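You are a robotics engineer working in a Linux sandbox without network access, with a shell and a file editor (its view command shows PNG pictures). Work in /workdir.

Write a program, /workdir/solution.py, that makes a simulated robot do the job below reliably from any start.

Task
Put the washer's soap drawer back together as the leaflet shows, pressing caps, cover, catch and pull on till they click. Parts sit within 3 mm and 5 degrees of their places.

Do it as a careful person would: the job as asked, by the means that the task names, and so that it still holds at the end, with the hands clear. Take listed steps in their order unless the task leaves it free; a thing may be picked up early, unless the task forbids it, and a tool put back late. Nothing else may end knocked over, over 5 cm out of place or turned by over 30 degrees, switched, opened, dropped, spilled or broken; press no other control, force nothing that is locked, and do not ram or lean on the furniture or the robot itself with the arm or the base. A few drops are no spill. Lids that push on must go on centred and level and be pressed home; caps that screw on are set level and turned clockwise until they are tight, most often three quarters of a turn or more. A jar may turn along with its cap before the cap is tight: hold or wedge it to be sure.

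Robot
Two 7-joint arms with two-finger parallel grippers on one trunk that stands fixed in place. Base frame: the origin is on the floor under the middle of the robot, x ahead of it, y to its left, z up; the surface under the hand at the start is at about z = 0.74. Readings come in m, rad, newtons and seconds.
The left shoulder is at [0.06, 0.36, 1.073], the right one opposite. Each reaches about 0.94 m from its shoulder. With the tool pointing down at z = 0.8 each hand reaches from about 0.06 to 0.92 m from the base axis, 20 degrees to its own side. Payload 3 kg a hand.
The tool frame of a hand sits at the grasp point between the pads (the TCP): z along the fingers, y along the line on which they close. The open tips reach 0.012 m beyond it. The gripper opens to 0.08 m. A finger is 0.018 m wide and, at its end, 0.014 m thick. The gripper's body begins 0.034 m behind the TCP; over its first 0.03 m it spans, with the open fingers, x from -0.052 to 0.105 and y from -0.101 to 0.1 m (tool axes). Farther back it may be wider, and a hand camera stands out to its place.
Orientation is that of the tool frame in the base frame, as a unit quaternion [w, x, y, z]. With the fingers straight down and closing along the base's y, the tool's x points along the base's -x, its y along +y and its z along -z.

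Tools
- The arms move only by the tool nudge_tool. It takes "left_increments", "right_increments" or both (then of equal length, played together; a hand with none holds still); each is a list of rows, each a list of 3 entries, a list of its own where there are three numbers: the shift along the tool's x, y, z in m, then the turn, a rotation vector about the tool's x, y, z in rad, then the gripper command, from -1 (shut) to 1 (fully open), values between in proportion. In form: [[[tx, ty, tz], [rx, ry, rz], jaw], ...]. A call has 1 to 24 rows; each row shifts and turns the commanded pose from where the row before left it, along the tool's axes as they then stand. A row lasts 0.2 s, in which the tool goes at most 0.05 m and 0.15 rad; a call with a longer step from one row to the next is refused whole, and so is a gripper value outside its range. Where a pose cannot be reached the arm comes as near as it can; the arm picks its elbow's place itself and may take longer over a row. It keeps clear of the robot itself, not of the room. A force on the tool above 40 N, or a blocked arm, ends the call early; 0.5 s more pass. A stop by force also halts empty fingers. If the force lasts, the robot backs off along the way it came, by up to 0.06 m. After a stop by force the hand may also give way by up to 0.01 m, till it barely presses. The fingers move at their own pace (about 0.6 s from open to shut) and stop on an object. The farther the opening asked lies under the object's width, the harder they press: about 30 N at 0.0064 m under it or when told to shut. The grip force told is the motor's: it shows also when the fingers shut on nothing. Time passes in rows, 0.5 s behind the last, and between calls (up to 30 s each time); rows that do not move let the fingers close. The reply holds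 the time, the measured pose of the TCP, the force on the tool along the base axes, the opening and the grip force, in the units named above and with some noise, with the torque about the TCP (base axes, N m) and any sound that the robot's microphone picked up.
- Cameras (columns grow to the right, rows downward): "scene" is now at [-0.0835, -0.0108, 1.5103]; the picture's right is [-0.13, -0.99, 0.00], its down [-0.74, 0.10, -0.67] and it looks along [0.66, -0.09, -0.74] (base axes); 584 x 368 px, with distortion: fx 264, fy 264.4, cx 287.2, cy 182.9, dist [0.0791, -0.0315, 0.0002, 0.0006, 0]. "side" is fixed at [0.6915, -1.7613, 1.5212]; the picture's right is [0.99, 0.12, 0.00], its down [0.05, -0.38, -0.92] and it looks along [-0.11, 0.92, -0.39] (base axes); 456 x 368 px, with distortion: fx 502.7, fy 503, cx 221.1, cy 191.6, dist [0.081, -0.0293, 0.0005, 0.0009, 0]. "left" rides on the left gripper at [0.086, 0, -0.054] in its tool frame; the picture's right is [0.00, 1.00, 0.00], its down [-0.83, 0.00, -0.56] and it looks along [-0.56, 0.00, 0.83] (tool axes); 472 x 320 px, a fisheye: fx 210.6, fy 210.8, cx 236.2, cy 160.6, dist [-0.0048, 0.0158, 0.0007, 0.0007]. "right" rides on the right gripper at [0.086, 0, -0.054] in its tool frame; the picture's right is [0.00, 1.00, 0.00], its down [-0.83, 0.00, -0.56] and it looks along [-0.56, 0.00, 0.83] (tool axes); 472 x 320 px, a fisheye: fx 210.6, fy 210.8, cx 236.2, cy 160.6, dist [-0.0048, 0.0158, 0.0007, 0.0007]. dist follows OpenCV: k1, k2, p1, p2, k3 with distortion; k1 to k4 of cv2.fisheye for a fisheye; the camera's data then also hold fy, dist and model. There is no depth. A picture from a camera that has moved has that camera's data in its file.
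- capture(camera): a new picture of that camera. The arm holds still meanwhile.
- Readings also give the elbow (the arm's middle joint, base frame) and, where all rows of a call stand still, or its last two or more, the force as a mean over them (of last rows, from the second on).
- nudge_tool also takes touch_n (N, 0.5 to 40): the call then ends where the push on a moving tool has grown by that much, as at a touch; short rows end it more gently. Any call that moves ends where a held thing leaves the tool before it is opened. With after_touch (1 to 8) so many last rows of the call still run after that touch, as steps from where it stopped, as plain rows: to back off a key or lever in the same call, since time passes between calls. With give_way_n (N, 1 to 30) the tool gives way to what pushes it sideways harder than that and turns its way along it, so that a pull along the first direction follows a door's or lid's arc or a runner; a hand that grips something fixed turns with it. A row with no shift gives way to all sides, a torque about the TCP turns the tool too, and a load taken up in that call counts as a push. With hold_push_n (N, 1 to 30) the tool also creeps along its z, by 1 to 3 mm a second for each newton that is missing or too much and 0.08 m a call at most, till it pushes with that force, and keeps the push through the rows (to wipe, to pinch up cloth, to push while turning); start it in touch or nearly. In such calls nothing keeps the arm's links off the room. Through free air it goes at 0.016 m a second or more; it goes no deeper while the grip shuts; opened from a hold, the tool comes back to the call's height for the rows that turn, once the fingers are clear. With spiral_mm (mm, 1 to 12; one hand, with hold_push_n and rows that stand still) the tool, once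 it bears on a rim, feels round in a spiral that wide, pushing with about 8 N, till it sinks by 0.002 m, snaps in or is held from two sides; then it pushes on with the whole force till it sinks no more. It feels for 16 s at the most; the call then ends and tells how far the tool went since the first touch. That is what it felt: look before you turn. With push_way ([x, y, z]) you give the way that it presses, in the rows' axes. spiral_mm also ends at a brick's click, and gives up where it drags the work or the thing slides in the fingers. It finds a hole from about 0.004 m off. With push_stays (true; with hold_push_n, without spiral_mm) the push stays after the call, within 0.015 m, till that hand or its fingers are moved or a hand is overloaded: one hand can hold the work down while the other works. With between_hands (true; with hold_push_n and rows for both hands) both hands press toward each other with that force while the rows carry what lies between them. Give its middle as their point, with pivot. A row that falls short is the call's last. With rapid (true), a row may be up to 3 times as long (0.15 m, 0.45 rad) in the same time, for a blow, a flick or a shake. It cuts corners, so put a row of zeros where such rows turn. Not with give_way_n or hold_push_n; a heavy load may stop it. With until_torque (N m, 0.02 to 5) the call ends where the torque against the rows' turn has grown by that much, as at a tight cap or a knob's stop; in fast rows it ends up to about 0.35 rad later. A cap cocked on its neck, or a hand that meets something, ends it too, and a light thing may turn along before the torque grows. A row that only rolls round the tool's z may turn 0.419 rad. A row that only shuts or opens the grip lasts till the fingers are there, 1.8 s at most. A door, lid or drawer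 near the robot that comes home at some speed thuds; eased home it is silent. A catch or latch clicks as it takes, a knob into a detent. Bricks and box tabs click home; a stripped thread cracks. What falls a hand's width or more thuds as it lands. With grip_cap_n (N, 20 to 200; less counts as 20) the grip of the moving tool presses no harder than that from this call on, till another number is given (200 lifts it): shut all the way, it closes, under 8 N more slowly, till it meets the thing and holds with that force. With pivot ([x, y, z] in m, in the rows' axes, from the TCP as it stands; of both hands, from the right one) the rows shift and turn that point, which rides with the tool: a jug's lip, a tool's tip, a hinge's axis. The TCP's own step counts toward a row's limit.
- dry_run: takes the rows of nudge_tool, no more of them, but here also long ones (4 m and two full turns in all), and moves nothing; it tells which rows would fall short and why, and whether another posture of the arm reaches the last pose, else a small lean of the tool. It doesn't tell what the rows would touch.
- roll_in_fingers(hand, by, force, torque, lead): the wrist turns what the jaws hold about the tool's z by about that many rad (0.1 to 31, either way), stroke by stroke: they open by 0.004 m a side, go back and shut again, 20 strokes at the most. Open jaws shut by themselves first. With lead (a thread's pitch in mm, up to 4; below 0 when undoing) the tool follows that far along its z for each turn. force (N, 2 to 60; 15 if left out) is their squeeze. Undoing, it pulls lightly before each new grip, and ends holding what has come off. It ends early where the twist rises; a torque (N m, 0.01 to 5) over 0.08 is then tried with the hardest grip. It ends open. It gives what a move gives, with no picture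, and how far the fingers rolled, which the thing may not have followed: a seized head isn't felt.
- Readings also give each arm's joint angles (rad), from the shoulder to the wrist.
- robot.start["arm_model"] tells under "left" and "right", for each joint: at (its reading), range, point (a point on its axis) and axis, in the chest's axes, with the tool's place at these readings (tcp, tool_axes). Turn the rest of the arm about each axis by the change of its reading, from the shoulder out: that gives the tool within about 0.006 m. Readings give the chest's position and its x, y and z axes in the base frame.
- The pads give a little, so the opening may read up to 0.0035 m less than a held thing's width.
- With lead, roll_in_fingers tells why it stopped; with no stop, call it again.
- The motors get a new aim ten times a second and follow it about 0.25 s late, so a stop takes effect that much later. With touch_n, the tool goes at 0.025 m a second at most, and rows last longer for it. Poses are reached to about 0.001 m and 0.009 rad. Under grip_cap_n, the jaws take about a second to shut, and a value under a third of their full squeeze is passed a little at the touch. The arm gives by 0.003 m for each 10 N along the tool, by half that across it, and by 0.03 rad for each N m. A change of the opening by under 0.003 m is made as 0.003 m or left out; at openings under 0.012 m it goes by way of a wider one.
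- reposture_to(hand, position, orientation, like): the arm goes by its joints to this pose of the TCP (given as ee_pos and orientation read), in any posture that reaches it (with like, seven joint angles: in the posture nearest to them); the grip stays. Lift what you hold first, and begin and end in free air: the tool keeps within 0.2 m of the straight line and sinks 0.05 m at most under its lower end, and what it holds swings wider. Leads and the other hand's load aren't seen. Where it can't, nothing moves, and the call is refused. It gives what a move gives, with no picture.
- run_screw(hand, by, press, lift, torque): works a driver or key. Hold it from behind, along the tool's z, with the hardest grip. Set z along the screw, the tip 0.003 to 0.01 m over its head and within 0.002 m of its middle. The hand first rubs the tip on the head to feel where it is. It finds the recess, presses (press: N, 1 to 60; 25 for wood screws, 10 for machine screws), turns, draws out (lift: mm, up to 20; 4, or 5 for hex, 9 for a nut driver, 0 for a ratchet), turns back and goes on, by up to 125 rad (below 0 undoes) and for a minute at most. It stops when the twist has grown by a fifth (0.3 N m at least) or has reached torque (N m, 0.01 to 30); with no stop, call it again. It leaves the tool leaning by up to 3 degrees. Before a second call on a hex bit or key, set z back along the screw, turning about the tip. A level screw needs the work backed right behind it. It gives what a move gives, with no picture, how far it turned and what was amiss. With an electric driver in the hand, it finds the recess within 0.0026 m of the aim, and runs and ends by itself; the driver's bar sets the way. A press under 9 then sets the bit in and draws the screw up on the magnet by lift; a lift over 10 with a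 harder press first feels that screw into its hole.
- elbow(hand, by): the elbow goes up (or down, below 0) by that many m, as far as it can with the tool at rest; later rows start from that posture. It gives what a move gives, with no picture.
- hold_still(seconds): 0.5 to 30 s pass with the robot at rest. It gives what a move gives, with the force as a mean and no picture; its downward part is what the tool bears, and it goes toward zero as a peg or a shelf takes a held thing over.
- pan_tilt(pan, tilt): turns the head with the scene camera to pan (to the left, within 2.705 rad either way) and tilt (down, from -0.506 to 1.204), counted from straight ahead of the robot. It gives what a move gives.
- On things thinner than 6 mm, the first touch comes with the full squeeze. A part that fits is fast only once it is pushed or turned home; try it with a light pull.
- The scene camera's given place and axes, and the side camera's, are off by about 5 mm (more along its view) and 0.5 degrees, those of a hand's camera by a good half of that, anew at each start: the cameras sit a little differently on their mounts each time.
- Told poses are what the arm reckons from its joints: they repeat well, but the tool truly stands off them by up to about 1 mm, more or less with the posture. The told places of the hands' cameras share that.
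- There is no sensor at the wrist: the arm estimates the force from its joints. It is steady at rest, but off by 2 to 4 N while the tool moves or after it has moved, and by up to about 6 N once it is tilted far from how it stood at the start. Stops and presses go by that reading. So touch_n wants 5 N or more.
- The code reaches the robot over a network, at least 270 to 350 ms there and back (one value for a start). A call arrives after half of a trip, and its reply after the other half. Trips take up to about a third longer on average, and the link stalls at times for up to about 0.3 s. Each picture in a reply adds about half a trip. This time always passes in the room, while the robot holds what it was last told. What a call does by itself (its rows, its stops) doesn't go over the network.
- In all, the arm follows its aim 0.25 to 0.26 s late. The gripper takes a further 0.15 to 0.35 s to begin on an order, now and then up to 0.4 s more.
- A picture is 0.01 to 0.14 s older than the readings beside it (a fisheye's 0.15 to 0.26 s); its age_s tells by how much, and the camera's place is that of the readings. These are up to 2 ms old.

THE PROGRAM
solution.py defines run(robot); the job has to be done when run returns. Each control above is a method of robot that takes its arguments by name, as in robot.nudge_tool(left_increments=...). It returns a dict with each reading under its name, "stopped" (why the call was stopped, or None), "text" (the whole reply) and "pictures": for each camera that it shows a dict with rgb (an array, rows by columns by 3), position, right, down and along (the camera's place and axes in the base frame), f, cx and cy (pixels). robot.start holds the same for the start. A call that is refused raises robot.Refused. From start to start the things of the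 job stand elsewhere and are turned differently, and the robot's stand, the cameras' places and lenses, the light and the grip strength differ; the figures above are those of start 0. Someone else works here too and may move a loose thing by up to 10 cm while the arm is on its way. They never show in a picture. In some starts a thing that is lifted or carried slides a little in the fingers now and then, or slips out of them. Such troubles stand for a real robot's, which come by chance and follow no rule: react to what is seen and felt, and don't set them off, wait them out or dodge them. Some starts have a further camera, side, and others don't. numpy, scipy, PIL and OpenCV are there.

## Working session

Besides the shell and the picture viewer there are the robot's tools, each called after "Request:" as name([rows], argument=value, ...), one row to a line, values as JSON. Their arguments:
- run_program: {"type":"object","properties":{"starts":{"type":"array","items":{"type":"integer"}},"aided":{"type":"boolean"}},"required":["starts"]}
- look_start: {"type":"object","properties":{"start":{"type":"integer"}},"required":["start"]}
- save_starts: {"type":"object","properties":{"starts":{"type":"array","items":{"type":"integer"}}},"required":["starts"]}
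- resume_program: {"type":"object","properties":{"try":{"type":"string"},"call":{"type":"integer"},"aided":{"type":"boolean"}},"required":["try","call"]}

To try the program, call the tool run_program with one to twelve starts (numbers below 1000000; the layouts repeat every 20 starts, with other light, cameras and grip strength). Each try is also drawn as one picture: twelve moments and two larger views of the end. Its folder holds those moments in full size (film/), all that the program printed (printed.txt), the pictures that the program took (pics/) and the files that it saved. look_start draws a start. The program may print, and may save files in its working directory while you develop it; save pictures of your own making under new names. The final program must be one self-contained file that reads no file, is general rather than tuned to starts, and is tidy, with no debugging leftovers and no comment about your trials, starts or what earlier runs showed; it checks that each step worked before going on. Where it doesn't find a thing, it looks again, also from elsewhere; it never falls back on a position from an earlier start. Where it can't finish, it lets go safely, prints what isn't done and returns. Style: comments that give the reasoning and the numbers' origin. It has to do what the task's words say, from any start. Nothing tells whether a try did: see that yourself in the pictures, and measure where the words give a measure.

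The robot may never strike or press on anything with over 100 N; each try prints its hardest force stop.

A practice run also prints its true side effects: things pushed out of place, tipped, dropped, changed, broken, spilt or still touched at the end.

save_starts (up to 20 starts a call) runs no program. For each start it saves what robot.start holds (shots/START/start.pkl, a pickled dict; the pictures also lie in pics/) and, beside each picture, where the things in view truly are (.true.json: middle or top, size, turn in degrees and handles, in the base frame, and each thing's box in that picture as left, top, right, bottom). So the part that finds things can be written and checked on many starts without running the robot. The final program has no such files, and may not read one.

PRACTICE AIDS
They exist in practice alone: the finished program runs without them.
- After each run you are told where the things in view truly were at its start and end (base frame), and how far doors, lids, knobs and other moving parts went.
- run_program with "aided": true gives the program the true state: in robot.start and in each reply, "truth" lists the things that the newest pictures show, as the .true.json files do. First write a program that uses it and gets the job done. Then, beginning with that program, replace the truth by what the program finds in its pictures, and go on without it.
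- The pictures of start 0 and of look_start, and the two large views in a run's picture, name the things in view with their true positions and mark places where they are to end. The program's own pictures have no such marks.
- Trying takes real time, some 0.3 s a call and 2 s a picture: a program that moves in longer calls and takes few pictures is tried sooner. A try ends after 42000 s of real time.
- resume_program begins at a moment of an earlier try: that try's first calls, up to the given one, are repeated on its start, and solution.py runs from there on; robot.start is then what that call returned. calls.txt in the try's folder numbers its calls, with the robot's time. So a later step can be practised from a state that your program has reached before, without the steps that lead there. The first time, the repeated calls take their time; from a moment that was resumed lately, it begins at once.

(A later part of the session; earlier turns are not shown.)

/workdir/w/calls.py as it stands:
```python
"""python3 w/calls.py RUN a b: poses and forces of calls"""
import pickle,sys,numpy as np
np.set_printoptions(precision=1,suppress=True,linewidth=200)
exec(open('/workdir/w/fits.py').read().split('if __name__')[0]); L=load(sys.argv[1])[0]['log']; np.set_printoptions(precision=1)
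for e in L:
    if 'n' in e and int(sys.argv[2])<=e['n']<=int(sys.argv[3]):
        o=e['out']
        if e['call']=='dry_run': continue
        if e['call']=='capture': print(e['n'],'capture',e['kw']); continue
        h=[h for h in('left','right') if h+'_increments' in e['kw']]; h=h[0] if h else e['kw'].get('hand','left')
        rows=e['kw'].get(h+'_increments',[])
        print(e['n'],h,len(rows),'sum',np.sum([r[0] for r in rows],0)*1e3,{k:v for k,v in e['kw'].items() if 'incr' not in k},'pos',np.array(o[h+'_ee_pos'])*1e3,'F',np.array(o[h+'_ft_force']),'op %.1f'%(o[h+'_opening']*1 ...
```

Request:
run_program(starts=[141,144,146,147,149,151,152,154,155,157,158], aided=true)

```text
start 141: the program ran to its end; ended at 1118 s after 630 calls; force stops 0; side effects: none; picture: runs/016_start141/film.png
truly, at the start (base frame, m): white dispenser body middle [0.556, -0.001, 0.766], turned -83.0 degrees; long grey divider middle [0.776, 0.401, 0.763], turned 108.0 degrees; short green divider middle [0.604, 0.339, 0.772], turned -23.0 degrees; orange liquid gate middle [0.557, 0.228, 0.776], turned -23.0 degrees; light blue softener insert middle [0.588, -0.365, 0.761], turned -63.0 degrees; white front panel middle [0.701, -0.255, 0.775], turned -89.0 degrees; purple siphon cap middle [0.751, -0.147, 0.749], turned 72.0 degrees; purple siphon cap middle [0.811, -0.31, 0.749], turned 0.0 degrees; light blue softener cover middle [0.859, -0.381, 0.753], turned -164.0 degrees; red release catch middle [0.742, 0.186, 0.751], turned -73.0 degrees; silver drawer pull middle [0.747, -0.011, 0.75], turned 102.0 degrees; wooden drying rack middle [0.613, 0.27, 0.751], turned -113.0 degrees
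truly, at the end (base frame, m): white dispenser body middle [0.557, -0.001, 0.766], turned -83.0 degrees; long grey divider middle [0.556, 0.005, 0.767], turned 97.0 degrees; short green divider middle [0.591, -0.022, 0.77], turned 96.0 degrees; orange liquid gate middle [0.522, 0.031, 0.774], turned 98.0 degrees; light blue softener insert middle [0.581, 0.051, 0.765], turned -83.0 degrees; white front panel middle [0.573, -0.135, 0.776], turned -83.0 degrees; purple siphon cap middle [0.596, -0.067, 0.77], turned 174.0 degrees; purple siphon cap middle [0.578, 0.079, 0.769], turned 29.0 degrees; light blue softener cover middle [0.581, 0.051, 0.792], turned -83.0 degrees; red release catch middle [0.514, 0.091, 0.787], turned -82.0 degrees; silver drawer pull middle [0.574, -0.145, 0.773], turned -83.0 degrees

start 144: the program ran to its end; ended at 982 s after 563 calls; force stops 0; side effects: none; picture: runs/016_start144/film.png
truly, at the start (base frame, m): white dispenser body middle [0.615, 0.002, 0.766], turned -26.0 degrees; long grey divider middle [0.68, 0.153, 0.763], turned -5.0 degrees; short green divider middle [0.627, 0.399, 0.772], turned 10.0 degrees; orange liquid gate middle [0.649, 0.281, 0.776], turned 10.0 degrees; light blue softener insert middle [0.674, -0.275, 0.761], turned -103.0 degrees; white front panel middle [0.697, -0.463, 0.775], turned 157.0 degrees; purple siphon cap middle [0.829, 0.226, 0.749], turned 30.0 degrees; purple siphon cap middle [0.789, 0.072, 0.749], turned 73.0 degrees; light blue softener cover middle [0.845, -0.277, 0.753], turned 159.0 degrees; red release catch middle [0.76, -0.19, 0.751], turned -168.0 degrees; silver drawer pull middle [0.549, -0.189, 0.75], turned -28.0 degrees; wooden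 drying rack middle [0.672, 0.347, 0.751], turned -80.0 degrees
truly, at the end (base frame, m): white dispenser body middle [0.616, 0.001, 0.766], turned -25.0 degrees; long grey divider middle [0.612, 0.003, 0.767], turned 155.0 degrees; short green divider middle [0.652, 0.018, 0.77], turned -25.0 degrees; orange liquid gate middle [0.572, -0.013, 0.774], turned -25.0 degrees; light blue softener insert middle [0.588, 0.05, 0.765], turned -25.0 degrees; white front panel middle [0.738, -0.056, 0.776], turned -25.0 degrees; purple siphon cap middle [0.693, -0.001, 0.77], turned -45.0 degrees; light blue softener cover middle [0.588, 0.05, 0.792], turned 155.0 degrees; red release catch middle [0.515, 0.014, 0.787], turned 155.0 degrees; silver drawer pull middle [0.748, -0.06, 0.773], turned -25.0 degrees; wooden drying rack middle [0.672, 0.347, 0.751], turned -80.0 degrees

start 146: the program ran to its end; ended at 2301 s after 1309 calls; force stops 0; side effects: none; picture: runs/016_start146/film.png
truly, at the start (base frame, m): white dispenser body middle [0.61, 0.121, 0.766], turned -17.0 degrees; long grey divider middle [0.542, 0.394, 0.763], turned 83.0 degrees; short green divider middle [0.611, 0.443, 0.772], turned 14.0 degrees; orange liquid gate middle [0.641, 0.327, 0.776], turned 14.0 degrees; light blue softener insert middle [0.537, -0.253, 0.761], turned -115.0 degrees; white front panel middle [0.614, -0.424, 0.775], turned 179.0 degrees; purple siphon cap middle [0.773, 0.26, 0.749], turned -63.0 degrees; purple siphon cap middle [0.794, 0.043, 0.749], turned 67.0 degrees; light blue softener cover middle [0.734, -0.23, 0.753], turned -119.0 degrees; red release catch middle [0.793, 0.111, 0.751], turned -153.0 degrees; silver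 drawer pull middle [0.473, -0.082, 0.75], turned 58.0 degrees; wooden drying rack middle [0.66, 0.394, 0.751], turned -76.0 degrees
truly, at the end (base frame, m): white dispenser body middle [0.61, 0.121, 0.766], turned -16.0 degrees; long grey divider middle [0.606, 0.122, 0.767], turned -16.0 degrees; short green divider middle [0.643, 0.143, 0.77], turned -16.0 degrees; orange liquid gate middle [0.568, 0.101, 0.774], turned -16.0 degrees; light blue softener insert middle [0.573, 0.164, 0.765], turned -16.0 degrees; white front panel middle [0.614, -0.424, 0.775], turned 179.0 degrees; purple siphon cap middle [0.686, 0.131, 0.77], turned 62.0 degrees; light blue softener cover middle [0.573, 0.164, 0.792], turned 164.0 degrees; red release catch middle [0.793, 0.111, 0.751], turned -153.0 degrees; silver drawer pull middle [0.473, -0.082, 0.75], turned 58.0 degrees; wooden drying rack middle [0.66, 0.394, 0.751], turned -76.0 degrees
Not fitted: catch, panel, pull.

start 147: the program ran to its end; ended at 1629 s after 936 calls; force stops 0; side effects: none; picture: runs/016_start147/film.png
truly, at the start (base frame, m): white dispenser body middle [0.58, 0.015, 0.766], turned -89.0 degrees; long grey divider middle [0.425, 0.167, 0.763], turned -111.0 degrees; short green divider middle [0.641, 0.362, 0.772], turned -3.0 degrees; orange liquid gate middle [0.635, 0.242, 0.776], turned -3.0 degrees; light blue softener insert middle [0.463, -0.188, 0.761], turned 28.0 degrees; white front panel middle [0.539, -0.546, 0.775], turned 26.0 degrees; purple siphon cap middle [0.713, 0.149, 0.749], turned -21.0 degrees; purple siphon cap middle [0.693, -0.018, 0.749], turned 40.0 degrees; light blue softener cover middle [0.699, -0.369, 0.753],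 turned 109.0 degrees; red release catch middle [0.742, -0.198, 0.751], turned 34.0 degrees; silver drawer pull middle [0.77, -0.029, 0.75], turned 33.0 degrees; wooden drying rack middle [0.673, 0.301, 0.751], turned -93.0 degrees
truly, at the end (base frame, m): white dispenser body middle [0.584, 0.014, 0.766], turned -87.0 degrees; long grey divider middle [0.583, 0.019, 0.767], turned -87.0 degrees; short green divider middle [0.616, -0.009, 0.77], turned 92.0 degrees; orange liquid gate middle [0.551, 0.047, 0.774], turned -86.0 degrees; light blue softener insert middle [0.611, 0.064, 0.765], turned -86.0 degrees; white front panel middle [0.591, -0.121, 0.776], turned -87.0 degrees; purple siphon cap middle [0.618, -0.055, 0.77], turned 158.0 degrees; light blue softener cover middle [0.611, 0.064, 0.792], turned 94.0 degrees; red release catch middle [0.547, 0.108, 0.787], turned 93.0 degrees; silver drawer pull middle [0.592, -0.131, 0.773], turned -86.0 degrees

start 149: the program ran to its end; ended at 1306 s after 722 calls; force stops 1, the hardest at 40 N; side effects: none; picture: runs/016_start149/film.png
truly, at the start (base frame, m): white dispenser body middle [0.593, -0.13, 0.766], turned 69.0 degrees; long grey divider middle [0.888, 0.142, 0.769], turned -97.0 degrees; short green divider middle [0.803, 0.224, 0.772], turned -3.0 degrees; orange liquid gate middle [0.797, 0.103, 0.776], turned -3.0 degrees; light blue softener insert middle [0.823, -0.335, 0.761], turned 132.0 degrees; white front panel middle [0.725, -0.599, 0.775], turned -100.0 degrees; purple siphon cap middle [0.767, 0.004, 0.749], turned 163.0 degrees; purple siphon cap middle [0.73, -0.361, 0.749], turned -73.0 degrees; light blue softener cover middle [0.703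, -0.45, 0.753], turned -2.0 degrees; red release catch middle [0.807, -0.091, 0.751], turned 116.0 degrees; silver drawer pull middle [0.858, -0.171, 0.75], turned -114.0 degrees; wooden drying rack middle [0.835, 0.162, 0.751], turned -93.0 degrees
truly, at the end (base frame, m): white dispenser body middle [0.596, -0.13, 0.766], turned 68.0 degrees; long grey divider middle [0.595, -0.134, 0.767], turned 68.0 degrees; short green divider middle [0.576, -0.094, 0.77], turned 68.0 degrees; orange liquid gate middle [0.611, -0.173, 0.774], turned 68.0 degrees; light blue softener insert middle [0.549, -0.161, 0.765], turned 68.0 degrees; white front panel middle [0.647, -0.004, 0.776], turned 68.0 degrees; purple siphon cap middle [0.593, -0.053, 0.77], turned 16.0 degrees; light blue softener cover middle [0.549, -0.161, 0.792], turned 68.0 degrees; red release catch middle [0.588, -0.231, 0.787], turned -113.0 degrees; silver drawer pull middle [0.651, 0.005, 0.773], turned -112.0 degrees

start 151: the program ran to its end; ended at 1346 s after 775 calls; force stops 0; side effects: none; picture: runs/016_start151/film.png
truly, at the start (base frame, m): white dispenser body middle [0.589, -0.01, 0.766], turned -70.0 degrees; long grey divider middle [0.777, 0.266, 0.763], turned 58.0 degrees; short green divider middle [0.659, 0.436, 0.772], turned -11.0 degrees; orange liquid gate middle [0.637, 0.318, 0.776], turned -11.0 degrees; light blue softener insert middle [0.575, -0.245, 0.761], turned 116.0 degrees; white front panel middle [0.509, -0.398, 0.775], turned 91.0 degrees; purple siphon cap middle [0.737, 0.045, 0.749], turned -48.0 degrees; purple siphon cap middle [0.722, 0.112, 0.749], turned 0.0 degrees; light blue softener cover middle [0.784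, -0.142, 0.753], turned -98.0 degrees; red release catch middle [0.786, 0.046, 0.751], turned 113.0 degrees; silver drawer pull middle [0.902, -0.342, 0.75], turned 177.0 degrees; wooden drying rack middle [0.682, 0.37, 0.751], turned -101.0 degrees
truly, at the end (base frame, m): white dispenser body middle [0.594, -0.009, 0.766], turned -70.0 degrees; long grey divider middle [0.592, -0.006, 0.767], turned -70.0 degrees; short green divider middle [0.632, -0.023, 0.77], turned 110.0 degrees; orange liquid gate middle [0.553, 0.012, 0.774], turned 111.0 degrees; light blue softener insert middle [0.607, 0.045, 0.765], turned -69.0 degrees; white front panel middle [0.641, -0.136, 0.776], turned -70.0 degrees; purple siphon cap middle [0.647, -0.065, 0.77], turned 51.0 degrees; light blue softener cover middle [0.607, 0.045, 0.792], turned -70.0 degrees; red release catch middle [0.531, 0.07, 0.787], turned 111.0 degrees; silver drawer pull middle [0.644, -0.146, 0.773], turned 111.0 degrees; wooden drying rack middle [0.681, 0.371, 0.751], turned -100.0 degrees

start 152: the program ran to its end; ended at 1265 s after 706 calls; force stops 0; side effects: none; picture: runs/016_start152/film.png
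truly, at the start (base frame, m): white dispenser body middle [0.549, -0.051, 0.766], turned 13.0 degrees; long grey divider middle [0.741, -0.071, 0.763], turned 86.0 degrees; short green divider middle [0.656, 0.313, 0.772], turned -1.0 degrees; orange liquid gate middle [0.654, 0.193, 0.776], turned -1.0 degrees; light blue softener insert middle [0.54, -0.194, 0.761], turned -180.0 degrees; white front panel middle [0.521, -0.479, 0.775], turned 136.0 degrees; purple siphon cap middle [0.762, 0.106, 0.749], turned -76.0 degrees; purple siphon cap middle [0.498, -0.262, 0.749], turned -29.0 degrees; light blue softener cover middle [0.634, -0.335, 0.753], turned -165.0 degrees; red release catch middle [0.695, -0.249, 0.751], turned 143.0 degrees; silver drawer pull middle [0.46, -0.344, 0.75], turned 35.0 degrees; wooden drying rack middle [0.69, 0.253, 0.751], turned -91.0 degrees; leaflet middle [0.937, -0.01, 0.873], turned -94.0 degrees
truly, at the end (base frame, m): white dispenser body middle [0.55, -0.049, 0.766], turned 12.0 degrees; long grey divider middle [0.546, -0.05, 0.767], turned 12.0 degrees; short green divider middle [0.569, -0.014, 0.77], turned 12.0 degrees; orange liquid gate middle [0.522, -0.087, 0.774], turned 12.0 degrees; light blue softener insert middle [0.497, -0.028, 0.765], turned 12.0 degrees; white front panel middle [0.682, -0.021, 0.776], turned 12.0 degrees; purple siphon cap middle [0.469, -0.034, 0.769], turned 120.0 degrees; purple siphon cap middle [0.613, -0.004, 0.77], turned 75.0 degrees; light blue softener cover middle [0.497, -0.028, 0.792], turned -168.0 degrees; red release catch middle [0.462, -0.099, 0.787], turned 12.0 degrees; silver drawer pull middle [0.692, -0.019, 0.773], turned 11.0 degrees

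start 154: the program ran to its end; ended at 1204 s after 694 calls; force stops 0; side effects: none; picture: runs/016_start154/film.png
truly, at the start (base frame, m): white dispenser body middle [0.573, -0.036, 0.766], turned 71.0 degrees; long grey divider middle [0.669, 0.38, 0.769], turned 89.0 degrees; short green divider middle [0.588, 0.366, 0.772], turned -4.0 degrees; orange liquid gate middle [0.58, 0.246, 0.776], turned -4.0 degrees; light blue softener insert middle [0.51, -0.281, 0.761], turned 0.0 degrees; white front panel middle [0.604, -0.604, 0.775], turned -60.0 degrees; purple siphon cap middle [0.703, -0.029, 0.749], turned 99.0 degrees; purple siphon cap middle [0.865, 0.286, 0.749], turned -162.0 degrees; light blue softener cover middle [0.856, -0.35, 0.753], turned 136.0 degrees; red release catch middle [0.74, 0.089, 0.751], turned 145.0 degrees; silver drawer pull middle [0.562, -0.487, 0.75], turned 58.0 degrees; wooden drying rack middle [0.619, 0.303, 0.751], turned -94.0 degrees
truly, at the end (base frame, m): white dispenser body middle [0.573, -0.037, 0.766], turned 70.0 degrees; long grey divider middle [0.571, -0.041, 0.767], turned -110.0 degrees; short green divider middle [0.552, -0.002, 0.77], turned -110.0 degrees; orange liquid gate middle [0.59, -0.08, 0.774], turned 70.0 degrees; white front panel middle [0.619, 0.09, 0.776], turned 70.0 degrees; purple siphon cap middle [0.568, 0.04, 0.77], turned 39.0 degrees; light blue softener cover middle [0.528, -0.071, 0.792], turned -110.0 degrees; red release catch middle [0.569, -0.138, 0.787], turned 69.0 degrees; silver drawer pull middle [0.623, 0.1, 0.773], turned 70.0 degrees; wooden drying rack middle [0.618, 0.304, 0.751], turned -94.0 degrees

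start 155: the program ran to its end; ended at 1216 s after 713 calls; force stops 0; side effects: none; picture: runs/016_start155/film.png
truly, at the start (base frame, m): white dispenser body middle [0.573, -0.079, 0.766], turned -172.0 degrees; long grey divider middle [0.77, 0.263, 0.767], turned 180.0 degrees; short green divider middle [0.651, 0.376, 0.772], turned -17.0 degrees; orange liquid gate middle [0.615, 0.261, 0.776], turned -17.0 degrees; light blue softener insert middle [0.7, -0.369, 0.761], turned 57.0 degrees; white front panel middle [0.547, -0.482, 0.775], turned -59.0 degrees; purple siphon cap middle [0.762, 0.078, 0.749], turned 88.0 degrees; purple siphon cap middle [0.818, 0.044, 0.749], turned 4.0 degrees; light blue softener cover middle [0.835, -0.435, 0.753], turned -98.0 degrees; red release catch middle [0.615, -0.218, 0.751], turned 96.0 degrees; silver drawer pull middle [0.835, -0.148, 0.75], turned -9.0 degrees; wooden drying rack middle [0.667, 0.308, 0.751], turned -107.0 degrees; leaflet middle [0.984, -0.076, 0.873], turned -92.0 degrees
truly, at the end (base frame, m): white dispenser body middle [0.574, -0.081, 0.766], turned -171.0 degrees; long grey divider middle [0.578, -0.081, 0.767], turned -171.0 degrees; short green divider middle [0.553, -0.115, 0.77], turned -171.0 degrees; orange liquid gate middle [0.604, -0.046, 0.774], turned -171.0 degrees; light blue softener insert middle [0.625, -0.104, 0.765], turned -171.0 degrees; white front panel middle [0.441, -0.102, 0.776], turned -171.0 degrees; purple siphon cap middle [0.509, -0.123, 0.77], turned 82.0 degrees; light blue softener cover middle [0.625, -0.104, 0.792], turned 9.0 degrees; red release catch middle [0.664, -0.036, 0.787], turned -171.0 degrees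; silver drawer pull middle [0.431, -0.104, 0.774], turned 9.0 degrees

start 157: the program ran to its end; ended at 980 s after 577 calls; force stops 0; side effects: none; picture: runs/016_start157/film.png
truly, at the start (base frame, m): white dispenser body middle [0.526, 0.02, 0.766], turned 108.0 degrees; long grey divider middle [0.538, 0.457, 0.763], turned 93.0 degrees; short green divider middle [0.664, 0.428, 0.772], turned 10.0 degrees; orange liquid gate middle [0.685, 0.31, 0.776], turned 10.0 degrees; light blue softener insert middle [0.589, -0.244, 0.761], turned -118.0 degrees; white front panel middle [0.646, -0.458, 0.775], turned -166.0 degrees; purple siphon cap middle [0.69, -0.001, 0.749], turned 167.0 degrees; purple siphon cap middle [0.759, 0.178, 0.749], turned -162.0 degrees; light blue softener cover middle [0.817, -0.32, 0.753], turned 35.0 degrees; red release catch middle [0.711, -0.262, 0.751], turned 121.0 degrees; silver drawer pull middle [0.759, -0.095, 0.75], turned -34.0 degrees; wooden drying rack middle [0.709, 0.375, 0.751], turned -80.0 degrees
truly, at the end (base frame, m): white dispenser body middle [0.524, 0.019, 0.766], turned 108.0 degrees; long grey divider middle [0.526, 0.014, 0.767], turned -72.0 degrees; short green divider middle [0.488, 0.033, 0.77], turned 107.0 degrees; orange liquid gate middle [0.565, -0.005, 0.774], turned 109.0 degrees; light blue softener insert middle [0.51, -0.036, 0.765], turned 108.0 degrees; white front panel middle [0.483, 0.147, 0.776], turned 108.0 degrees; purple siphon cap middle [0.473, 0.076, 0.77], turned 177.0 degrees; purple siphon cap middle [0.519, -0.063, 0.769], turned -18.0 degrees; light blue softener cover middle [0.51, -0.036, 0.792], turned 108.0 degrees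; red release catch middle [0.584, -0.063, 0.787], turned 109.0 degrees; silver drawer pull middle [0.48, 0.157, 0.773], turned -72.0 degrees

start 158: the program ran to its end; ended at 1036 s after 594 calls; force stops 0; side effects: none; picture: runs/016_start158/film.png
truly, at the start (base frame, m): white dispenser body middle [0.601, 0.029, 0.766], turned -88.0 degrees; long grey divider middle [0.76, 0.272, 0.769], turned -100.0 degrees; short green divider middle [0.689, 0.378, 0.772], turned 7.0 degrees; orange liquid gate middle [0.704, 0.259, 0.776], turned 7.0 degrees; light blue softener insert middle [0.743, 0.026, 0.761], turned 104.0 degrees; white front panel middle [0.637, -0.428, 0.775], turned -150.0 degrees; purple siphon cap middle [0.527, 0.208, 0.749], turned -131.0 degrees; purple siphon cap middle [0.485, 0.04, 0.749], turned -91.0 degrees; light blue softener cover middle [0.617, -0.158, 0.753], turned 176.0 degrees; red release catch middle [0.455, -0.125, 0.751], turned 66.0 degrees; silver drawer pull middle [0.778, -0.121, 0.75], turned 88.0 degrees; wooden drying rack middle [0.731, 0.323, 0.751], turned -83.0 degrees; leaflet middle [0.956, 0.102, 0.873], turned -86.0 degrees
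truly, at the end (base frame, m): white dispenser body middle [0.606, 0.032, 0.766], turned -87.0 degrees; long grey divider middle [0.606, 0.036, 0.767], turned 93.0 degrees; short green divider middle [0.637, 0.008, 0.77], turned -87.0 degrees; orange liquid gate middle [0.574, 0.065, 0.774], turned -87.0 degrees; light blue softener insert middle [0.635, 0.08, 0.765], turned -87.0 degrees; white front panel middle [0.613, -0.103, 0.776], turned -87.0 degrees; purple siphon cap middle [0.64, -0.037, 0.77], turned -163.0 degrees; light blue softener cover middle [0.635, 0.08, 0.792], turned -87.0 degrees; red release catch middle [0.57, 0.127, 0.787], turned 92.0 degrees; silver drawer pull middle [0.614, -0.113, 0.773], turned -87.0 degrees
```

```bash
cd /workdir; pkill -f "sleep 20"; sort -n /tmp/mem.txt | tail -1; python3 w/sum.py 016 1300
```

```text
2444
141 divider@69 -0 | green@109 0 | gate@153 0 | insert@199 0 | cap1:table@239 0 -1 cap1:table@267 -1 cap1@292 1 *snap | cap2:table@337 0 cap2:table@367 -0 cap2@392 1 *snap | cover@436 3 *snap | catch@483 2 *snap | panel@526 51 51 51 0 | pull@584 press 0 *snap | end 630 1328 memory 268
144 divider@69 0 | green@109 0 | gate@152 0 | insert@197 | 0 cap1:table@240 -0 cap1@266 *snap 0 | cap2:table@308 0 cap2@335 19 1 *snap | cover@383 4 *snap | catch@427 2 *snap | panel@471 50 50 -0 | pull@522 press *snap 1 | end 563 1252 memory 265
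146 divider@71 -0 | green@114 0 | gate@157 0 | insert@199 0 | hunt@240:0.39 cap1:table@263 2 cap1:table@289 -0 cap1@314 19 19 21 19 19 19 2 *snap | cap2:table@396 
   !!398 the part slipped out of the fingers in play<follow<travel<put_down; hunt@412:0.80 cap2:table@429 3 cap2:table@456 0 cap2@481 2 *snap | cover@528 3 *snap | 
   !!565 the body is not where it was in accept<_acc<locate_body<inspect; LOST:catch hunt@604:0.15 
   !!604 the catch is not where it was in accept<_acc<inspect<find; LOST:catch 
   !!641 the body is not where it was in accept<_acc<locate_body<inspect; hunt@679:0.14 
   !!679 the catch is not where it was in accept<_acc<inspect<find; LOST:catch hunt@720:0.11 
   !!720 the catch is not where it was in accept<_acc<inspect<find; LOST:catch hunt@760:0.17 
   !!760 the catch is not where it was in accept<_acc<inspect<find; LOST:catch 
   !!797 the body is not where it was in accept<_acc<locate_body<inspect; LOST:catch hunt@836:0.18 
   !!836 the catch is not where it was in accept<_acc<inspect<find; LOST:catch hunt@878:0.25 
   !!878 the catch is not where it was in accept<_acc<inspect<find; LOST:catch 
   !!915 the body is not where it was in accept<_acc<locate_body<inspect; LOST:catch hunt@954:0.20 
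   !!954 the catch is not where it was in accept<_acc<inspect<fi
147 divider@67 dry:meet dry:meet dry:meet [78] SHORT ['left hand out of reach, approached as far as the arm can: row 15 (row 15: the arm would meet the  [85] SHORT ['left hand out of reach, approached as far as the arm can: row 2 (row 2: the arm would meet the ot -0 | green@118 0 | gate@162 1 | insert@205 47 47 0 | cap1:table@255 -0 cap1:table@281 -0 cap1@307 2 *snap | cap2~:table@348 1 cap2:table@375 -1 cap2@400 19 18 19 1 *snap | cover@459 4 *snap | catch@504 1 *snap | panel@545 56 54 52 53 52 52 52 52 52 52 7 press -0 | 
   !!689 the part slipped out of the fingers in play<line<lift<pick; pull:pass@710 
   !!712 the part slipped out of the fingers in play<follow<travel<hand_over; pull~:pass@737 pull@753 
   !!760 something is in the way in approach<align<insert; pull@790 
   !!793 no clear way in follow<travel<align<insert; pull:table@821 34 
   !!825 the place is taken in put_down; pull:table@856 3 pull@887 press 0 *snap | end 936 1874 memory 266
149 hunt@65:0.30 
   !!65 the divider is not where it was in accept<_acc<inspect<find; divider~:table@110 1 divider@137 0 | green@179 43 0 | gate@227 0 | insert@272 0 | cap1:table@314 -0 cap1:table@339 -0 cap1@365 2 *snap | cap2:table@410 0 cap2@437 18 20 1 *snap | cover@491 1 *snap | catch@535 2 *snap | panel@576 
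   !!578 the part slipped out of the fingers in play<follow<travel<align; panel~:pass@602 panel@618 2 press 1 | pull@675 press 2 *snap | end 722 1505 memory 289
151 divider@69 -0 | green@109 1 | gate@153 | insert@197 
   !!199 the part slipped out of the fingers in play<follow<travel<align; insert@217 0 | cap1:table@261 5 cap1:table@287 *thud 
   !!289 the part slipped out of the fingers in play<follow<travel<put_down; cap1:table@311 0 cap1@338 20 19 19 19 2 *snap | cap2:table@399 2 cap2:table@424 1 cap2@449 
   !!451 the part slipped out of the fingers in play<follow<travel<align; cap2@469 17 1 *snap | cover@518 8 5 4 *snap | catch@574 2 *snap | panel@620 50 50 51 6 press 0 | pull~:table@699 1 pull@726 press *snap 1 | end 775 1541 memory 278
152 divider@67 -0 | green@109 0 | gate@152 -0 | insert@197 -0 | cap1:table@241 -0 cap1@266 
   !!268 the part slipped out of the fingers in play<follow<travel<align; hunt@282:0.75 cap1:table@300 1 cap1:table@325 1 cap1:table@351 0 cap1@376 2 *snap | cap2:table@419 0 cap2@445 1 *snap | cover@488 5 6 5 6 6 1 *snap | catch@567 2 *snap | panel@608 50 50 -0 | pull@659 dry:meet dry:meet dry:meet dry:meet press 0 *snap | end 706 1516 memory 270
154 divider@70 | green@114 0 | gate@157 -0 | insert@203 -0 | cap1:table@245 0 cap1:table@271 8 cap1@295 21 19 21 3 *snap | cap2:table@352 2 -1 cap2:table@378 0 cap2@404 1 *snap | cover:table@447 -0 cover@473 1 *snap | catch@516 1 *snap | panel@561 | 
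   !!599 the pull has been moved in pick; pull@647 press *snap 0 | end 694 1438 memory 272
155 divider@69 -0 | green@109 1 | gate@152 -0 | insert@197 -0 | cap1:table@240 [244] SHORT ['left hand out of reach, approached as far as the arm can: row 1 (row 1: joint 6 at its end (1 is [245] SHORT ['left hand out of reach, approached as far as the arm can: row 3 (row 3: joint 6 at its end (1 is [246] SHORT ['left hand out of reach, approached as far as the arm can: row 3 (row 3: joint 6 at its end (1 is 
   !!246 the place is taken in put_down; cap1:table@274 -0 cap1@302 2 *snap | cap2:table@346 -4 cap2@373 2 *snap | cover@417 6 1 *snap | catch@464 2 *snap | panel@505 0 | 1 
   !!546 the grasp missed in pick; pull~:table@594 2 pull@619 press 9 
   !!662 no grasp within reach in next_carry; press -0 *snap | end 713 1467 memory 273
157 divider@70 dry:meet dry:meet dry:meet dry:meet 0 | green@114 0 | gate@157 0 | insert@203 -0 | cap1:table@247 1 cap1:table@273 -0 cap1@298 2 *snap | cap2:table@341 0 cap2@368 1 *snap | cover@412 1 *snap | catch@453 2 *snap | panel@494 0 | pull@534 press *snap 1 | end 577 1237 memory 271
158 divider@70 dry:meet dry:meet dry:meet dry:meet -0 | green@114 44 1 | gate@162 0 | insert@205 1 | cap1:table@246 -0 cap1@274 2 *snap | cap2:table@318 2 cap2:table@343 -0 cap2@368 18 1 *snap | cover@416 2 *snap | catch@458 2 *snap | panel@501 51 0 | pull@546 press 2 *snap | end 594 1266 memory 270
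```

```bash
cd /workdir; grep -E "^\s*\[(5[4-9][0-9]|60[0-9]|64[01])\]" runs/016_start146/out.txt | cut -c1-200; grep -E "survey" runs/016_start146/out.txt | head -3 | cut -c1-250; python3 w/fits.py 016_start146 565:250
```

```text
  [541] in fingers 0.76 off nominal [-0.6  0.6  0.  -0.2  0.6 -0.1] err [ 0.8  0.2 -1.2]
  [541] relate fit cover moved [ 0.   0.2 -0.1  0.1 -0.   0. ] sup [0.83 0.74] [229 136] err [ 0.8  0.3 -1.3]
  [541] relate fit body moved [ 0.  -0.1 -0.1 -0.1  0.  -0. ] sup [0.83 0.73] [675 791] err [ 1.1 -0.2 -0.6]
  [541] relate fit insert moved [ 0.  -0.2  0.   0.   0.  -0.1] sup [0.48 0.58] [142  39] err [ 0.5  0.4 -0.6]
  [545] sink left 3.5 xy [-0.2  0.5] stop
  [546] heard snap
  [556] locate body 0.85/0.00 moved 0.6 up [-0. -0.  1.] err [ 0.9  1.  -1.1]
  [556] locate cover 0.93/0.00 moved 1.0 up [-0.    0.01  1.  ] err [ 1.2  0.1 -1.6]
  [556] at seat up 0.2 1.0° clicked True presses 0
[556] DONE cover t=1221
[565] TROUBLE the body is not where it was in accept<_acc<locate_body<inspect
[591] survey leaflet:0.92/0.00 body:0.89/0.24
[591] survey rack:0.93/0.00 panel:0.95/0.00 catch:LOST 0.20 pull:0.95/0.00
  [597] locate body 0.86/0.00 moved 1.5 up [-0. -0.  1.] err [ 1.4  0.8 -0.1]
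  [604] HUNT catch 0.15 up [0.28 0.24 0.93] z 21 err [-184.8  260.9   10.4] t=1302
[604] TROUBLE the catch is not where it was in accept<_acc<inspect<find
[641] TROUBLE the body is not where it was in accept<_acc<locate_body<inspect
[28] survey leaflet:0.87/0.72 body:0.86/0.79
[50] survey rack:0.92/0.29 panel:0.88/0.70 insert:0.92/0.82 cover:0.91/0.29 green:0.86/0.25 gate:0.81/0.15 catch:0.92/0.48 cap1:0.88/0.87 cap2:0.87/0.76 divider:0.91/0.71 pull:0.92/0.66
[591] survey leaflet:0.92/0.00 body:0.89/0.24
```

View /workdir/w/m.png

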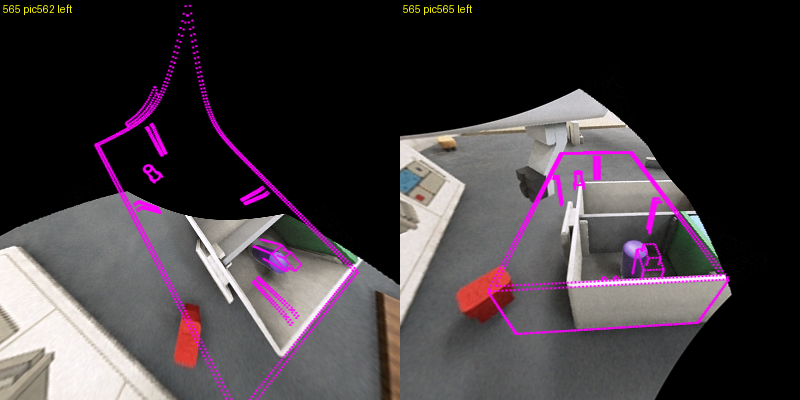

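```bash
cd /workdir; awk '/CARRY panel/,0' runs/016_start147/out.txt | grep -v "relate fit body\|survey\|locate body" | cut -c1-170 | head -90
```

```text
[545] CARRY panel right pitch 0>0 seat askew False width 20 open 44 t=1209
  [549] in fingers 0.64 off nominal [ 0.4  0.4  0.2 -0.8  0.7 -0.2] err [ 0.  -2.1  0.8]
  [556] in fingers 0.69 off nominal [ 0.7  1.8 -4.5 -0.   0.3  0.2] err [ 0.8 -2.4  4.9]
  [556] relate fit panel moved [ 0.3  0.4 -3.6  0.6 -0.4  0.2] sup [0.56 0.25] [285 253] err [ 0.6 -2.4  1.3]
  [559] in fingers 0.79 off nominal [ 1.1  0.8 -0.2 -0.8  0.7  0.1] err [ 0.8 -1.1 -0.4]
  [559] relate fit panel moved [ 0.2 -0.3  0.1  0.2  0.   0. ] sup [0.69 0.9 ] [282 272] err [ 0.5 -1.4 -0.2]
  [562] in fingers 0.79 off nominal [ 0.9  0.5  0.2 -0.8  0.6  0. ] err [ 0.6 -1.9  0.2]
  [562] relate fit panel moved [ 0.2 -0.2  0.2  0.3 -0.  -0. ] sup [0.69 0.88] [278 273] err [ 0.3 -2.1  0.4]
  [566] sink left 56.0 xy [0.1 0.8] stop
  [571] sink left 54.9 xy [0.2 0.3] stop
  [576] sink left 52.7 xy [ 0.4 -0.4] stop
  [581] sink left 53.3 xy [-0.3  0.1] stop
  [586] sink left 52.7 xy [-0.1 -0.3] stop
  [590] in fingers 0.69 off nominal [ 0.1  0.7 -0.7 -0.3  5.2  0.2] err [-0.1 -1.2  0.3]
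  [597] in fingers 0.60 off nominal [-0.6 -0.2  3.2 -0.6  5.2  0.3] err [-1.  -1.3 -3.1]
  [597] relate fit panel moved [ 0.3  0.6  3.4  0.2  0.4 -0. ] sup [0.68 0.22] [291 275] err [-0.4 -1.8  0.2]
  [600] in fingers 0.78 off nominal [-1.1  0.5  1.4 -0.4  5.3  0.3] err [-1.4 -1.5 -1.6]
  [600] relate fit panel moved [ 1.  -0.1  0.2 -0.4 -0.7  0.1] sup [0.52 0.89] [300 275] err [-1.2 -2.1 -1.4]
  [603] in fingers 0.75 off nominal [-1.4  1.2 -0.6 -0.2  5.8  0.3] err [-0.3 -1.7  0.1]
  [603] relate fit panel moved [ 0.   0.3  0.2 -0.2  0.1  0. ] sup [0.75 0.88] [298 275] err [ 0.2 -1.8  0.2]
  [608] sink left 52.5 xy [ 0.3 -0.2] stop
  [613] sink left 52.6 xy [0.9 0.5] stop
  [618] sink left 52.3 xy [0.4 0. ] stop
  [623] sink left 52.5 xy [0.8 0.1] stop
  [628] sink left 52.5 xy [-0.3  0.2] stop
  [632] in fingers 0.70 off nominal [-0.1  0.7 -0.4 -0.2  5.3  0.2] err [ 0.4 -1.5  0.8]
  [639] in fingers 0.80 off nominal [-0.9  0.5 -0.8  0.   6.   0.3] err [-0.  -1.7  0.7]
  [639] relate fit panel moved [ 0.3 -0.1 -0.1 -0.1 -0.   0. ] sup [0.75 0.9 ] [289 258] err [-0.  -1.9  0.6]
  [643] sink left 7.7 xy [ 0.6 -0.6] stop
  [652] locate panel 0.94/0.00 moved 1.0 up [-0.01  0.    1.  ] err [ 0.3 -3.   1. ]
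  [652] at seat up -0.0 0.9° clicked False presses 0
[652] PRESS panel
  [660] sink left -0.5 xy [-0.1  0.1] stop
  [672] locate panel 0.93/0.00 moved 0.9 up [-0.02  0.    1.  ] err [ 0.8 -2.4  1.2]
  [672] at seat up 0.4 1.5° clicked True presses 1
[672] DONE panel t=1438
  [678] locate pull 0.85/0.57 moved 1.3 up [ 0.03 -0.    1.  ] err [ 1.1 -2.8  1.2]
[678] pick pull
  [683] pick fit pull moved [ 0.3  1.9  0.5  0.2 -0.   0.1] sup [0.86] [215] err [ 0.3 -1.   1.7]
  [687] sink left 0.1 xy [ 0.3 -0.3] 
  [688] close True 15.8 of 17.0
  [689] STOP stopped in row 3 (right hand): the held thing left the tool; the commanded pose is now the measured one
[689] TROUBLE the part slipped out of the fingers in play<line<lift<pick
  [697] locate pull 1.10/0.77 moved 18.5 up [-1.   -0.    0.05] err [ 1.5 -3.3 -0.4]
[697] pick pull
  [704] pick fit pull moved [-1.   3.9  0.4 -0.5  0.3  0.5] sup [0.84] [166] err [-0.3  0.4  0.5]
  [708] sink left -0.2 xy [0.5 0.3] 
  [709] close True 19.4 of 20.0
[710] CARRY pull left pitch 0>-41 pass askew False width 20 open 44 t=1488
  [712] STOP stopped in row 5 (left hand): the held thing left the tool; the commanded pose is now the measured one
[712] TROUBLE the part slipped out of the fingers in play<follow<travel<hand_over
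  [719] locate pull 1.00/0.67 moved 31.4 up [-1.    0.    0.01] err [-0.6 -0.  -0.4]
  [725] locate pull 1.09/0.82 moved 0.2 up [-1.    0.    0.01] err [-0.5 -0.3 -0.3]
[725] pick pull
  [730] pick fit pull moved [-1.1  0.2  0.   0.3  0.8  0.3] sup [0.87] [229] err [-0.6 -0.1  0.6]
  [734] sink left -2.2 xy [0.4 0.1] 
  [736] close True 20.5 of 20.0
[737] CARRY pull left pitch 0>-41 pass askew True width 20 open 36 t=1521
  [745] in fingers 0.73 off nominal [-1.4 -0.5 -0.8 -1.9 -0.7  0.7] err [-1.1  0.4  0.9]
  [745] hand_over fit pull moved [ 1.6  0.3 -1.5 -0.  -2.1 -0.1] sup [0.81 0.82] [135 173] err [-2.3  0.5 -0.7]
  [748] close True 16.6 of 17.0
[753] CARRY pull right pitch 45>45 seat askew False width 17 open 37 t=1555
  [757] in fingers 0.64 off nominal [12.2 -0.4 -7.7  0.5 -6.6 -0.6] err [ 1.1 -1.9  6.6]
[760] TROUBLE something is in the way in approach<align<insert<advance
[790] CARRY pull right pitch 45>45 seat askew False width 17 open 37 t=1629
  [793] in fingers 0.68 off nominal [13.8 -0.7 -6.6  0.2 -8.2 -0.5] err [ 0.  -2.1  4.9]
[793] TROUBLE no clear way in follow<travel<align<insert
[821] CARRY pull right pitch 45>0 table askew False width 17 open 37 t=1686
  [825] sink left 34.8 xy [ 0.5 -0.2] stop
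[825] TROUBLE the place is taken in put_down<advance<fit_part<run
[856] CARRY pull right pitch 45>0 table askew False width 17 open 37 t=1752
  [861] sink left 3.2 xy [0.1 0.2] stop
  [870] locate pull 0.87/0.60 moved 40.9 up [ 0.02 -0.    1.  ] err [-0.  -2.6  0.8]
  [876] locate pull 0.83/0.55 moved 1.1 up [ 0.02 -0.    1.  ] err [ 1.  -2.3  1.1]
[876] pick pull
  [881] pick fit pull moved [ 0.3  1.4  0.3 -0.2 -0.  -0. ] sup [0.88] [211] err [-0.5 -2.1  1.4]
  [885] sink left -0.2 xy [0.2 0.1] 
  [886] close True 15.8 of 17.0
[887] CARRY pull right pitch 0>0 seat askew False width 17 open 41 t=1795
  [891] in fingers 0.65 off nominal [-1.4  0.9  0.8  0.6 -0.4 -0. ] err [ 0.2 -1.4  0.3]
  [898] in fingers 0.76 off nominal [-0.7  0.7  0.3  1.2  0.2  0.1] err [ 0.4 -2.3  1.1]
  [898] relate fit pull moved [-0.  -0.1 -0.2 -0.1  0.3 -0. ] sup [0.73 0.91] [174 106] err [ 0.4 -2.3  0.8]
  [898] relate fit panel moved [ 0.2 -0.1  0.  -0.   0.   0.1] sup [0.71 0.73] [214 209] err [ 0.6 -2.4  0.9]
  [901] in fingers 0.77 off nominal [-0.7  0.6 -0.4  0.3  0.4 -0.1] err [ 1.5 -2.1  1.8]
  [901] relate fit pull moved [-0.   0.  -0.2 -0.   0.1 -0. ] sup [0.73 0.96] [173  89] err [ 1.5 -2.1  1.7]
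  [901] relate fit panel moved [ 0.5  0.  -0.  -0.   0.   0. ] sup [0.74 0.73] [215 210] err [ 0.8 -2.4  1.3]
  [906] sink left 0.1 xy [ 0.2 -0.3] 
  [915] locate pull 0.82/0.00 moved 3.5 up [-0.06 -0.    1.  ] err [ 1.1 -1.3 -0.5]
  [915] at seat up 1.4 3.9° clicked False presses 0
[915] PRESS pull
```

```bash
cd /workdir; python3 w/calls.py 016_start147 560 576 | cut -c1-170; awk '/DONE panel/,0' runs/016_start155/out.txt | grep -v "relate fit body\|survey\|locate body" | cut -c1-170 | head -60; grep -B3 -A3 "passed its limit" runs/016_start149/out.txt | cut -c1-170
```

```text
560 right 1 sum [-1.   1.6 -0.5] {'touch_n': 8} pos [ 591.5 -108.3  870.4] F [ 0.5 -1.5 -1. ] op 19.4  
561 capture {'camera': 'right'}
562 capture {'camera': 'left'}
563 right 1 sum [1.3 0.2 0.1] {'touch_n': 8} pos [ 592.6 -108.8  869.5] F [-1.8 -1.1 -1. ] op 19.4  
564 left 15 sum [ 457.6  188.6 -245.1] {} pos [ 417.6  574.8 1020.5] F [ 0.6  1.  -1.9] op 79.9  
565 right 2 sum [ 0.8 -0.1  5.5] {'touch_n': 7} pos [ 592.8 -108.5  864.6] F [-1.7 -1.8 -0.1] op 19.4  
566 right 2 sum [0.6 0.  5.7] {'touch_n': 7} pos [ 592.9 -107.7  862.8] F [-1.  -1.2 -0.9] op 19.4 stopped in row 2 (right hand): the force on the tool changed 
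567 right 1 sum [-0.4 -0.  -4. ] {} pos [ 592.7 -109.1  866.4] F [-1.3 -0.7 -0.5] op 19.4  
568 right 1 sum [ 1.3 -0.6 -0.4] {} pos [ 594.6 -107.1  867.6] F [-1.3 -2.  -2. ] op 19.4  
569 right 1 sum [-0.5  1.3  2. ] {'touch_n': 7} pos [ 593.7 -108.9  865.6] F [-0.1 -0.7 -2.3] op 19.4  
570 right 1 sum [ 0.5 -0.4  1.9] {'touch_n': 7} pos [ 593.6 -108.6  863.8] F [-0.8 -0.1 -0.1] op 19.4  
571 right 21 sum [ 6.5  0.6 60.7] {'touch_n': 7} pos [ 594.2 -108.1  861.6] F [-0.7 -0.9 -1. ] op 19.4 stopped in row 4 (right hand): the force on the tool changed 
572 right 1 sum [-0.4 -0.1 -4. ] {} pos [ 594.  -108.5  865.8] F [-1.2  0.7 -4. ] op 19.4  
573 right 1 sum [-2.4 -0.   0.2] {} pos [ 591.3 -108.4  865.6] F [-1.5 -2.9 -0.5] op 19.4  
574 right 1 sum [0.4 0.2 1.4] {'touch_n': 7} pos [ 591.4 -108.4  864. ] F [-0.9 -0.8 -2.2] op 19.4  
575 right 1 sum [0.3 0.2 1.2] {'touch_n': 7} pos [ 591.8 -108.3  863.1] F [-0.7 -0.5 -2. ] op 19.4  
576 right 21 sum [ 5.8  0.7 59.9] {'touch_n': 7} pos [ 592.  -108.9  859.6] F [-0.7 -1.  -0.5] op 19.4 stopped in row 4 (right hand): the force on the tool changed 
[528] DONE panel t=1215
  [534] locate pull 0.89/0.60 moved 1.9 up [ 0. -0.  1.] err [1.4 2.5 1.3]
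[534] pick pull
  [539] pick fit pull moved [ 1.5 -0.2 -0.2  0.3 -5.  -0.1] sup [0.88] [282] err [2.1 2.1 1.1]
  [543] sink left 1.9 xy [0.1 0.7] stop
  [546] close False 41.0 of 17.0
[546] TROUBLE the grasp missed in pick<advance<fit_part<run
  [582] locate pull 0.88/0.60 moved 0.9 up [-0.01 -0.    1.  ] err [1.4 2.5 1.8]
[582] pick pull
  [587] pick fit pull moved [-0.2 -0.3  0.1  0.2 -0.1  0.1] sup [0.68] [259] err [1.1 2.3 1.9]
  [591] sink left 0.0 xy [-0.2 -0.4] 
  [593] close True 17.5 of 17.0
[594] CARRY pull right pitch -5>-5 table askew True width 17 open 41 t=1297
  [599] sink left 2.5 xy [0.2 0.5] stop
  [608] locate pull 0.95/0.67 moved 0.8 up [0.01 0.01 1.  ] err [0.6 2.6 1.3]
[608] pick pull
  [613] pick fit pull moved [-0.5 -0.3  0.3  0.1 -0.   0.1] sup [0.9] [213] err [0.2 2.3 1.6]
  [617] sink left -0.2 xy [-0.1 -0.3] 
  [618] close True 16.0 of 17.0
[619] CARRY pull right pitch 0>0 seat askew False width 17 open 41 t=1333
  [622] in fingers 0.72 off nominal [-0.5 -1.  -0.2 -0.7 -0.2 -0.1] err [0.5 2.  0.8]
  [629] in fingers 0.75 off nominal [-0.2 -0.6  0.7  0.1 -0.2  0.1] err [0.2 1.6 0.2]
  [629] relate fit pull moved [ 0.   0.1  0.9 -0.  -0.   0. ] sup [0.76 0.89] [173 101] err [0.2 1.7 1.1]
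  [629] relate fit panel moved [ 1.3 -0.1 -0.1 -0.   0.  -0. ] sup [0.7  0.75] [218 212] err [1.  1.9 1.2]
  [632] in fingers 0.79 off nominal [-0.2 -0.9 -0.4 -0.1 -0.  -0.1] err [0.2 1.7 1. ]
  [632] relate fit pull moved [ 0.1  0.   0.2  0.   0.3 -0. ] sup [0.8  0.92] [175 106] err [0.3 1.8 1.2]
  [632] relate fit panel moved [ 0.8 -0.1 -0.  -0.   0.  -0.1] sup [0.9  0.73] [209 212] err [1.1 2.  1.1]
  [637] sink left 0.0 xy [-0.4  0.1] 
  [646] locate pull 0.80/0.00 moved 4.0 up [-0.06 -0.01  1.  ] err [ 0.7  2.8 -0.1]
  [646] at seat up 2.0 2.9° clicked False presses 0
[646] PRESS pull
  [653] sink left 9.3 xy [ 1.  -0.4] stop
  [662] locate pull 0.62/0.00 moved 1.7 up [-0.05 -0.    1.  ] err [ 0.7 -1.2 -0.9]
[662] TROUBLE no grasp within reach in next_carry<advance<fit_part<run
  [694] locate pull 0.75/0.00 moved 1.3 up [-0.05 -0.    1.  ] err [0.7 2.  0.6]
  [694] at seat up 3.0 2.9° clicked False presses 1
[694] PRESS pull
  [702] sink left -0.4 xy [-0.9 -0.1] stop
  [703] heard snap
  [711] locate pull 0.83/0.00 moved 1.4 up [-0.06 -0.    1.  ] err [ 0.4 -0.6 -0.3]
  [711] at seat up 2.3 3.3° clicked True presses 2
[711] DONE pull t=1463
end 713 1467
memory 273
  [312] sink left -0.4 xy [-0.4 -0.1] 
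  [313] close True 17.1 of 18.0
[314] CARRY cap1 left pitch -5>-5 table askew False width 18 open 42 t=782
  [319] STOP stopped in row 3 (left hand): the force on the tool passed its limit at 40 N (the readings are from after the stop); the commanded pose is now the measured o
  [319] sink left -0.1 xy [-0.5 -0.3] stop
  [328] locate cap1 0.89/0.78 moved 3.3 up [-1.    0.    0.01] err [-2.  -1.1 -0.3]
[328] pick cap1
```

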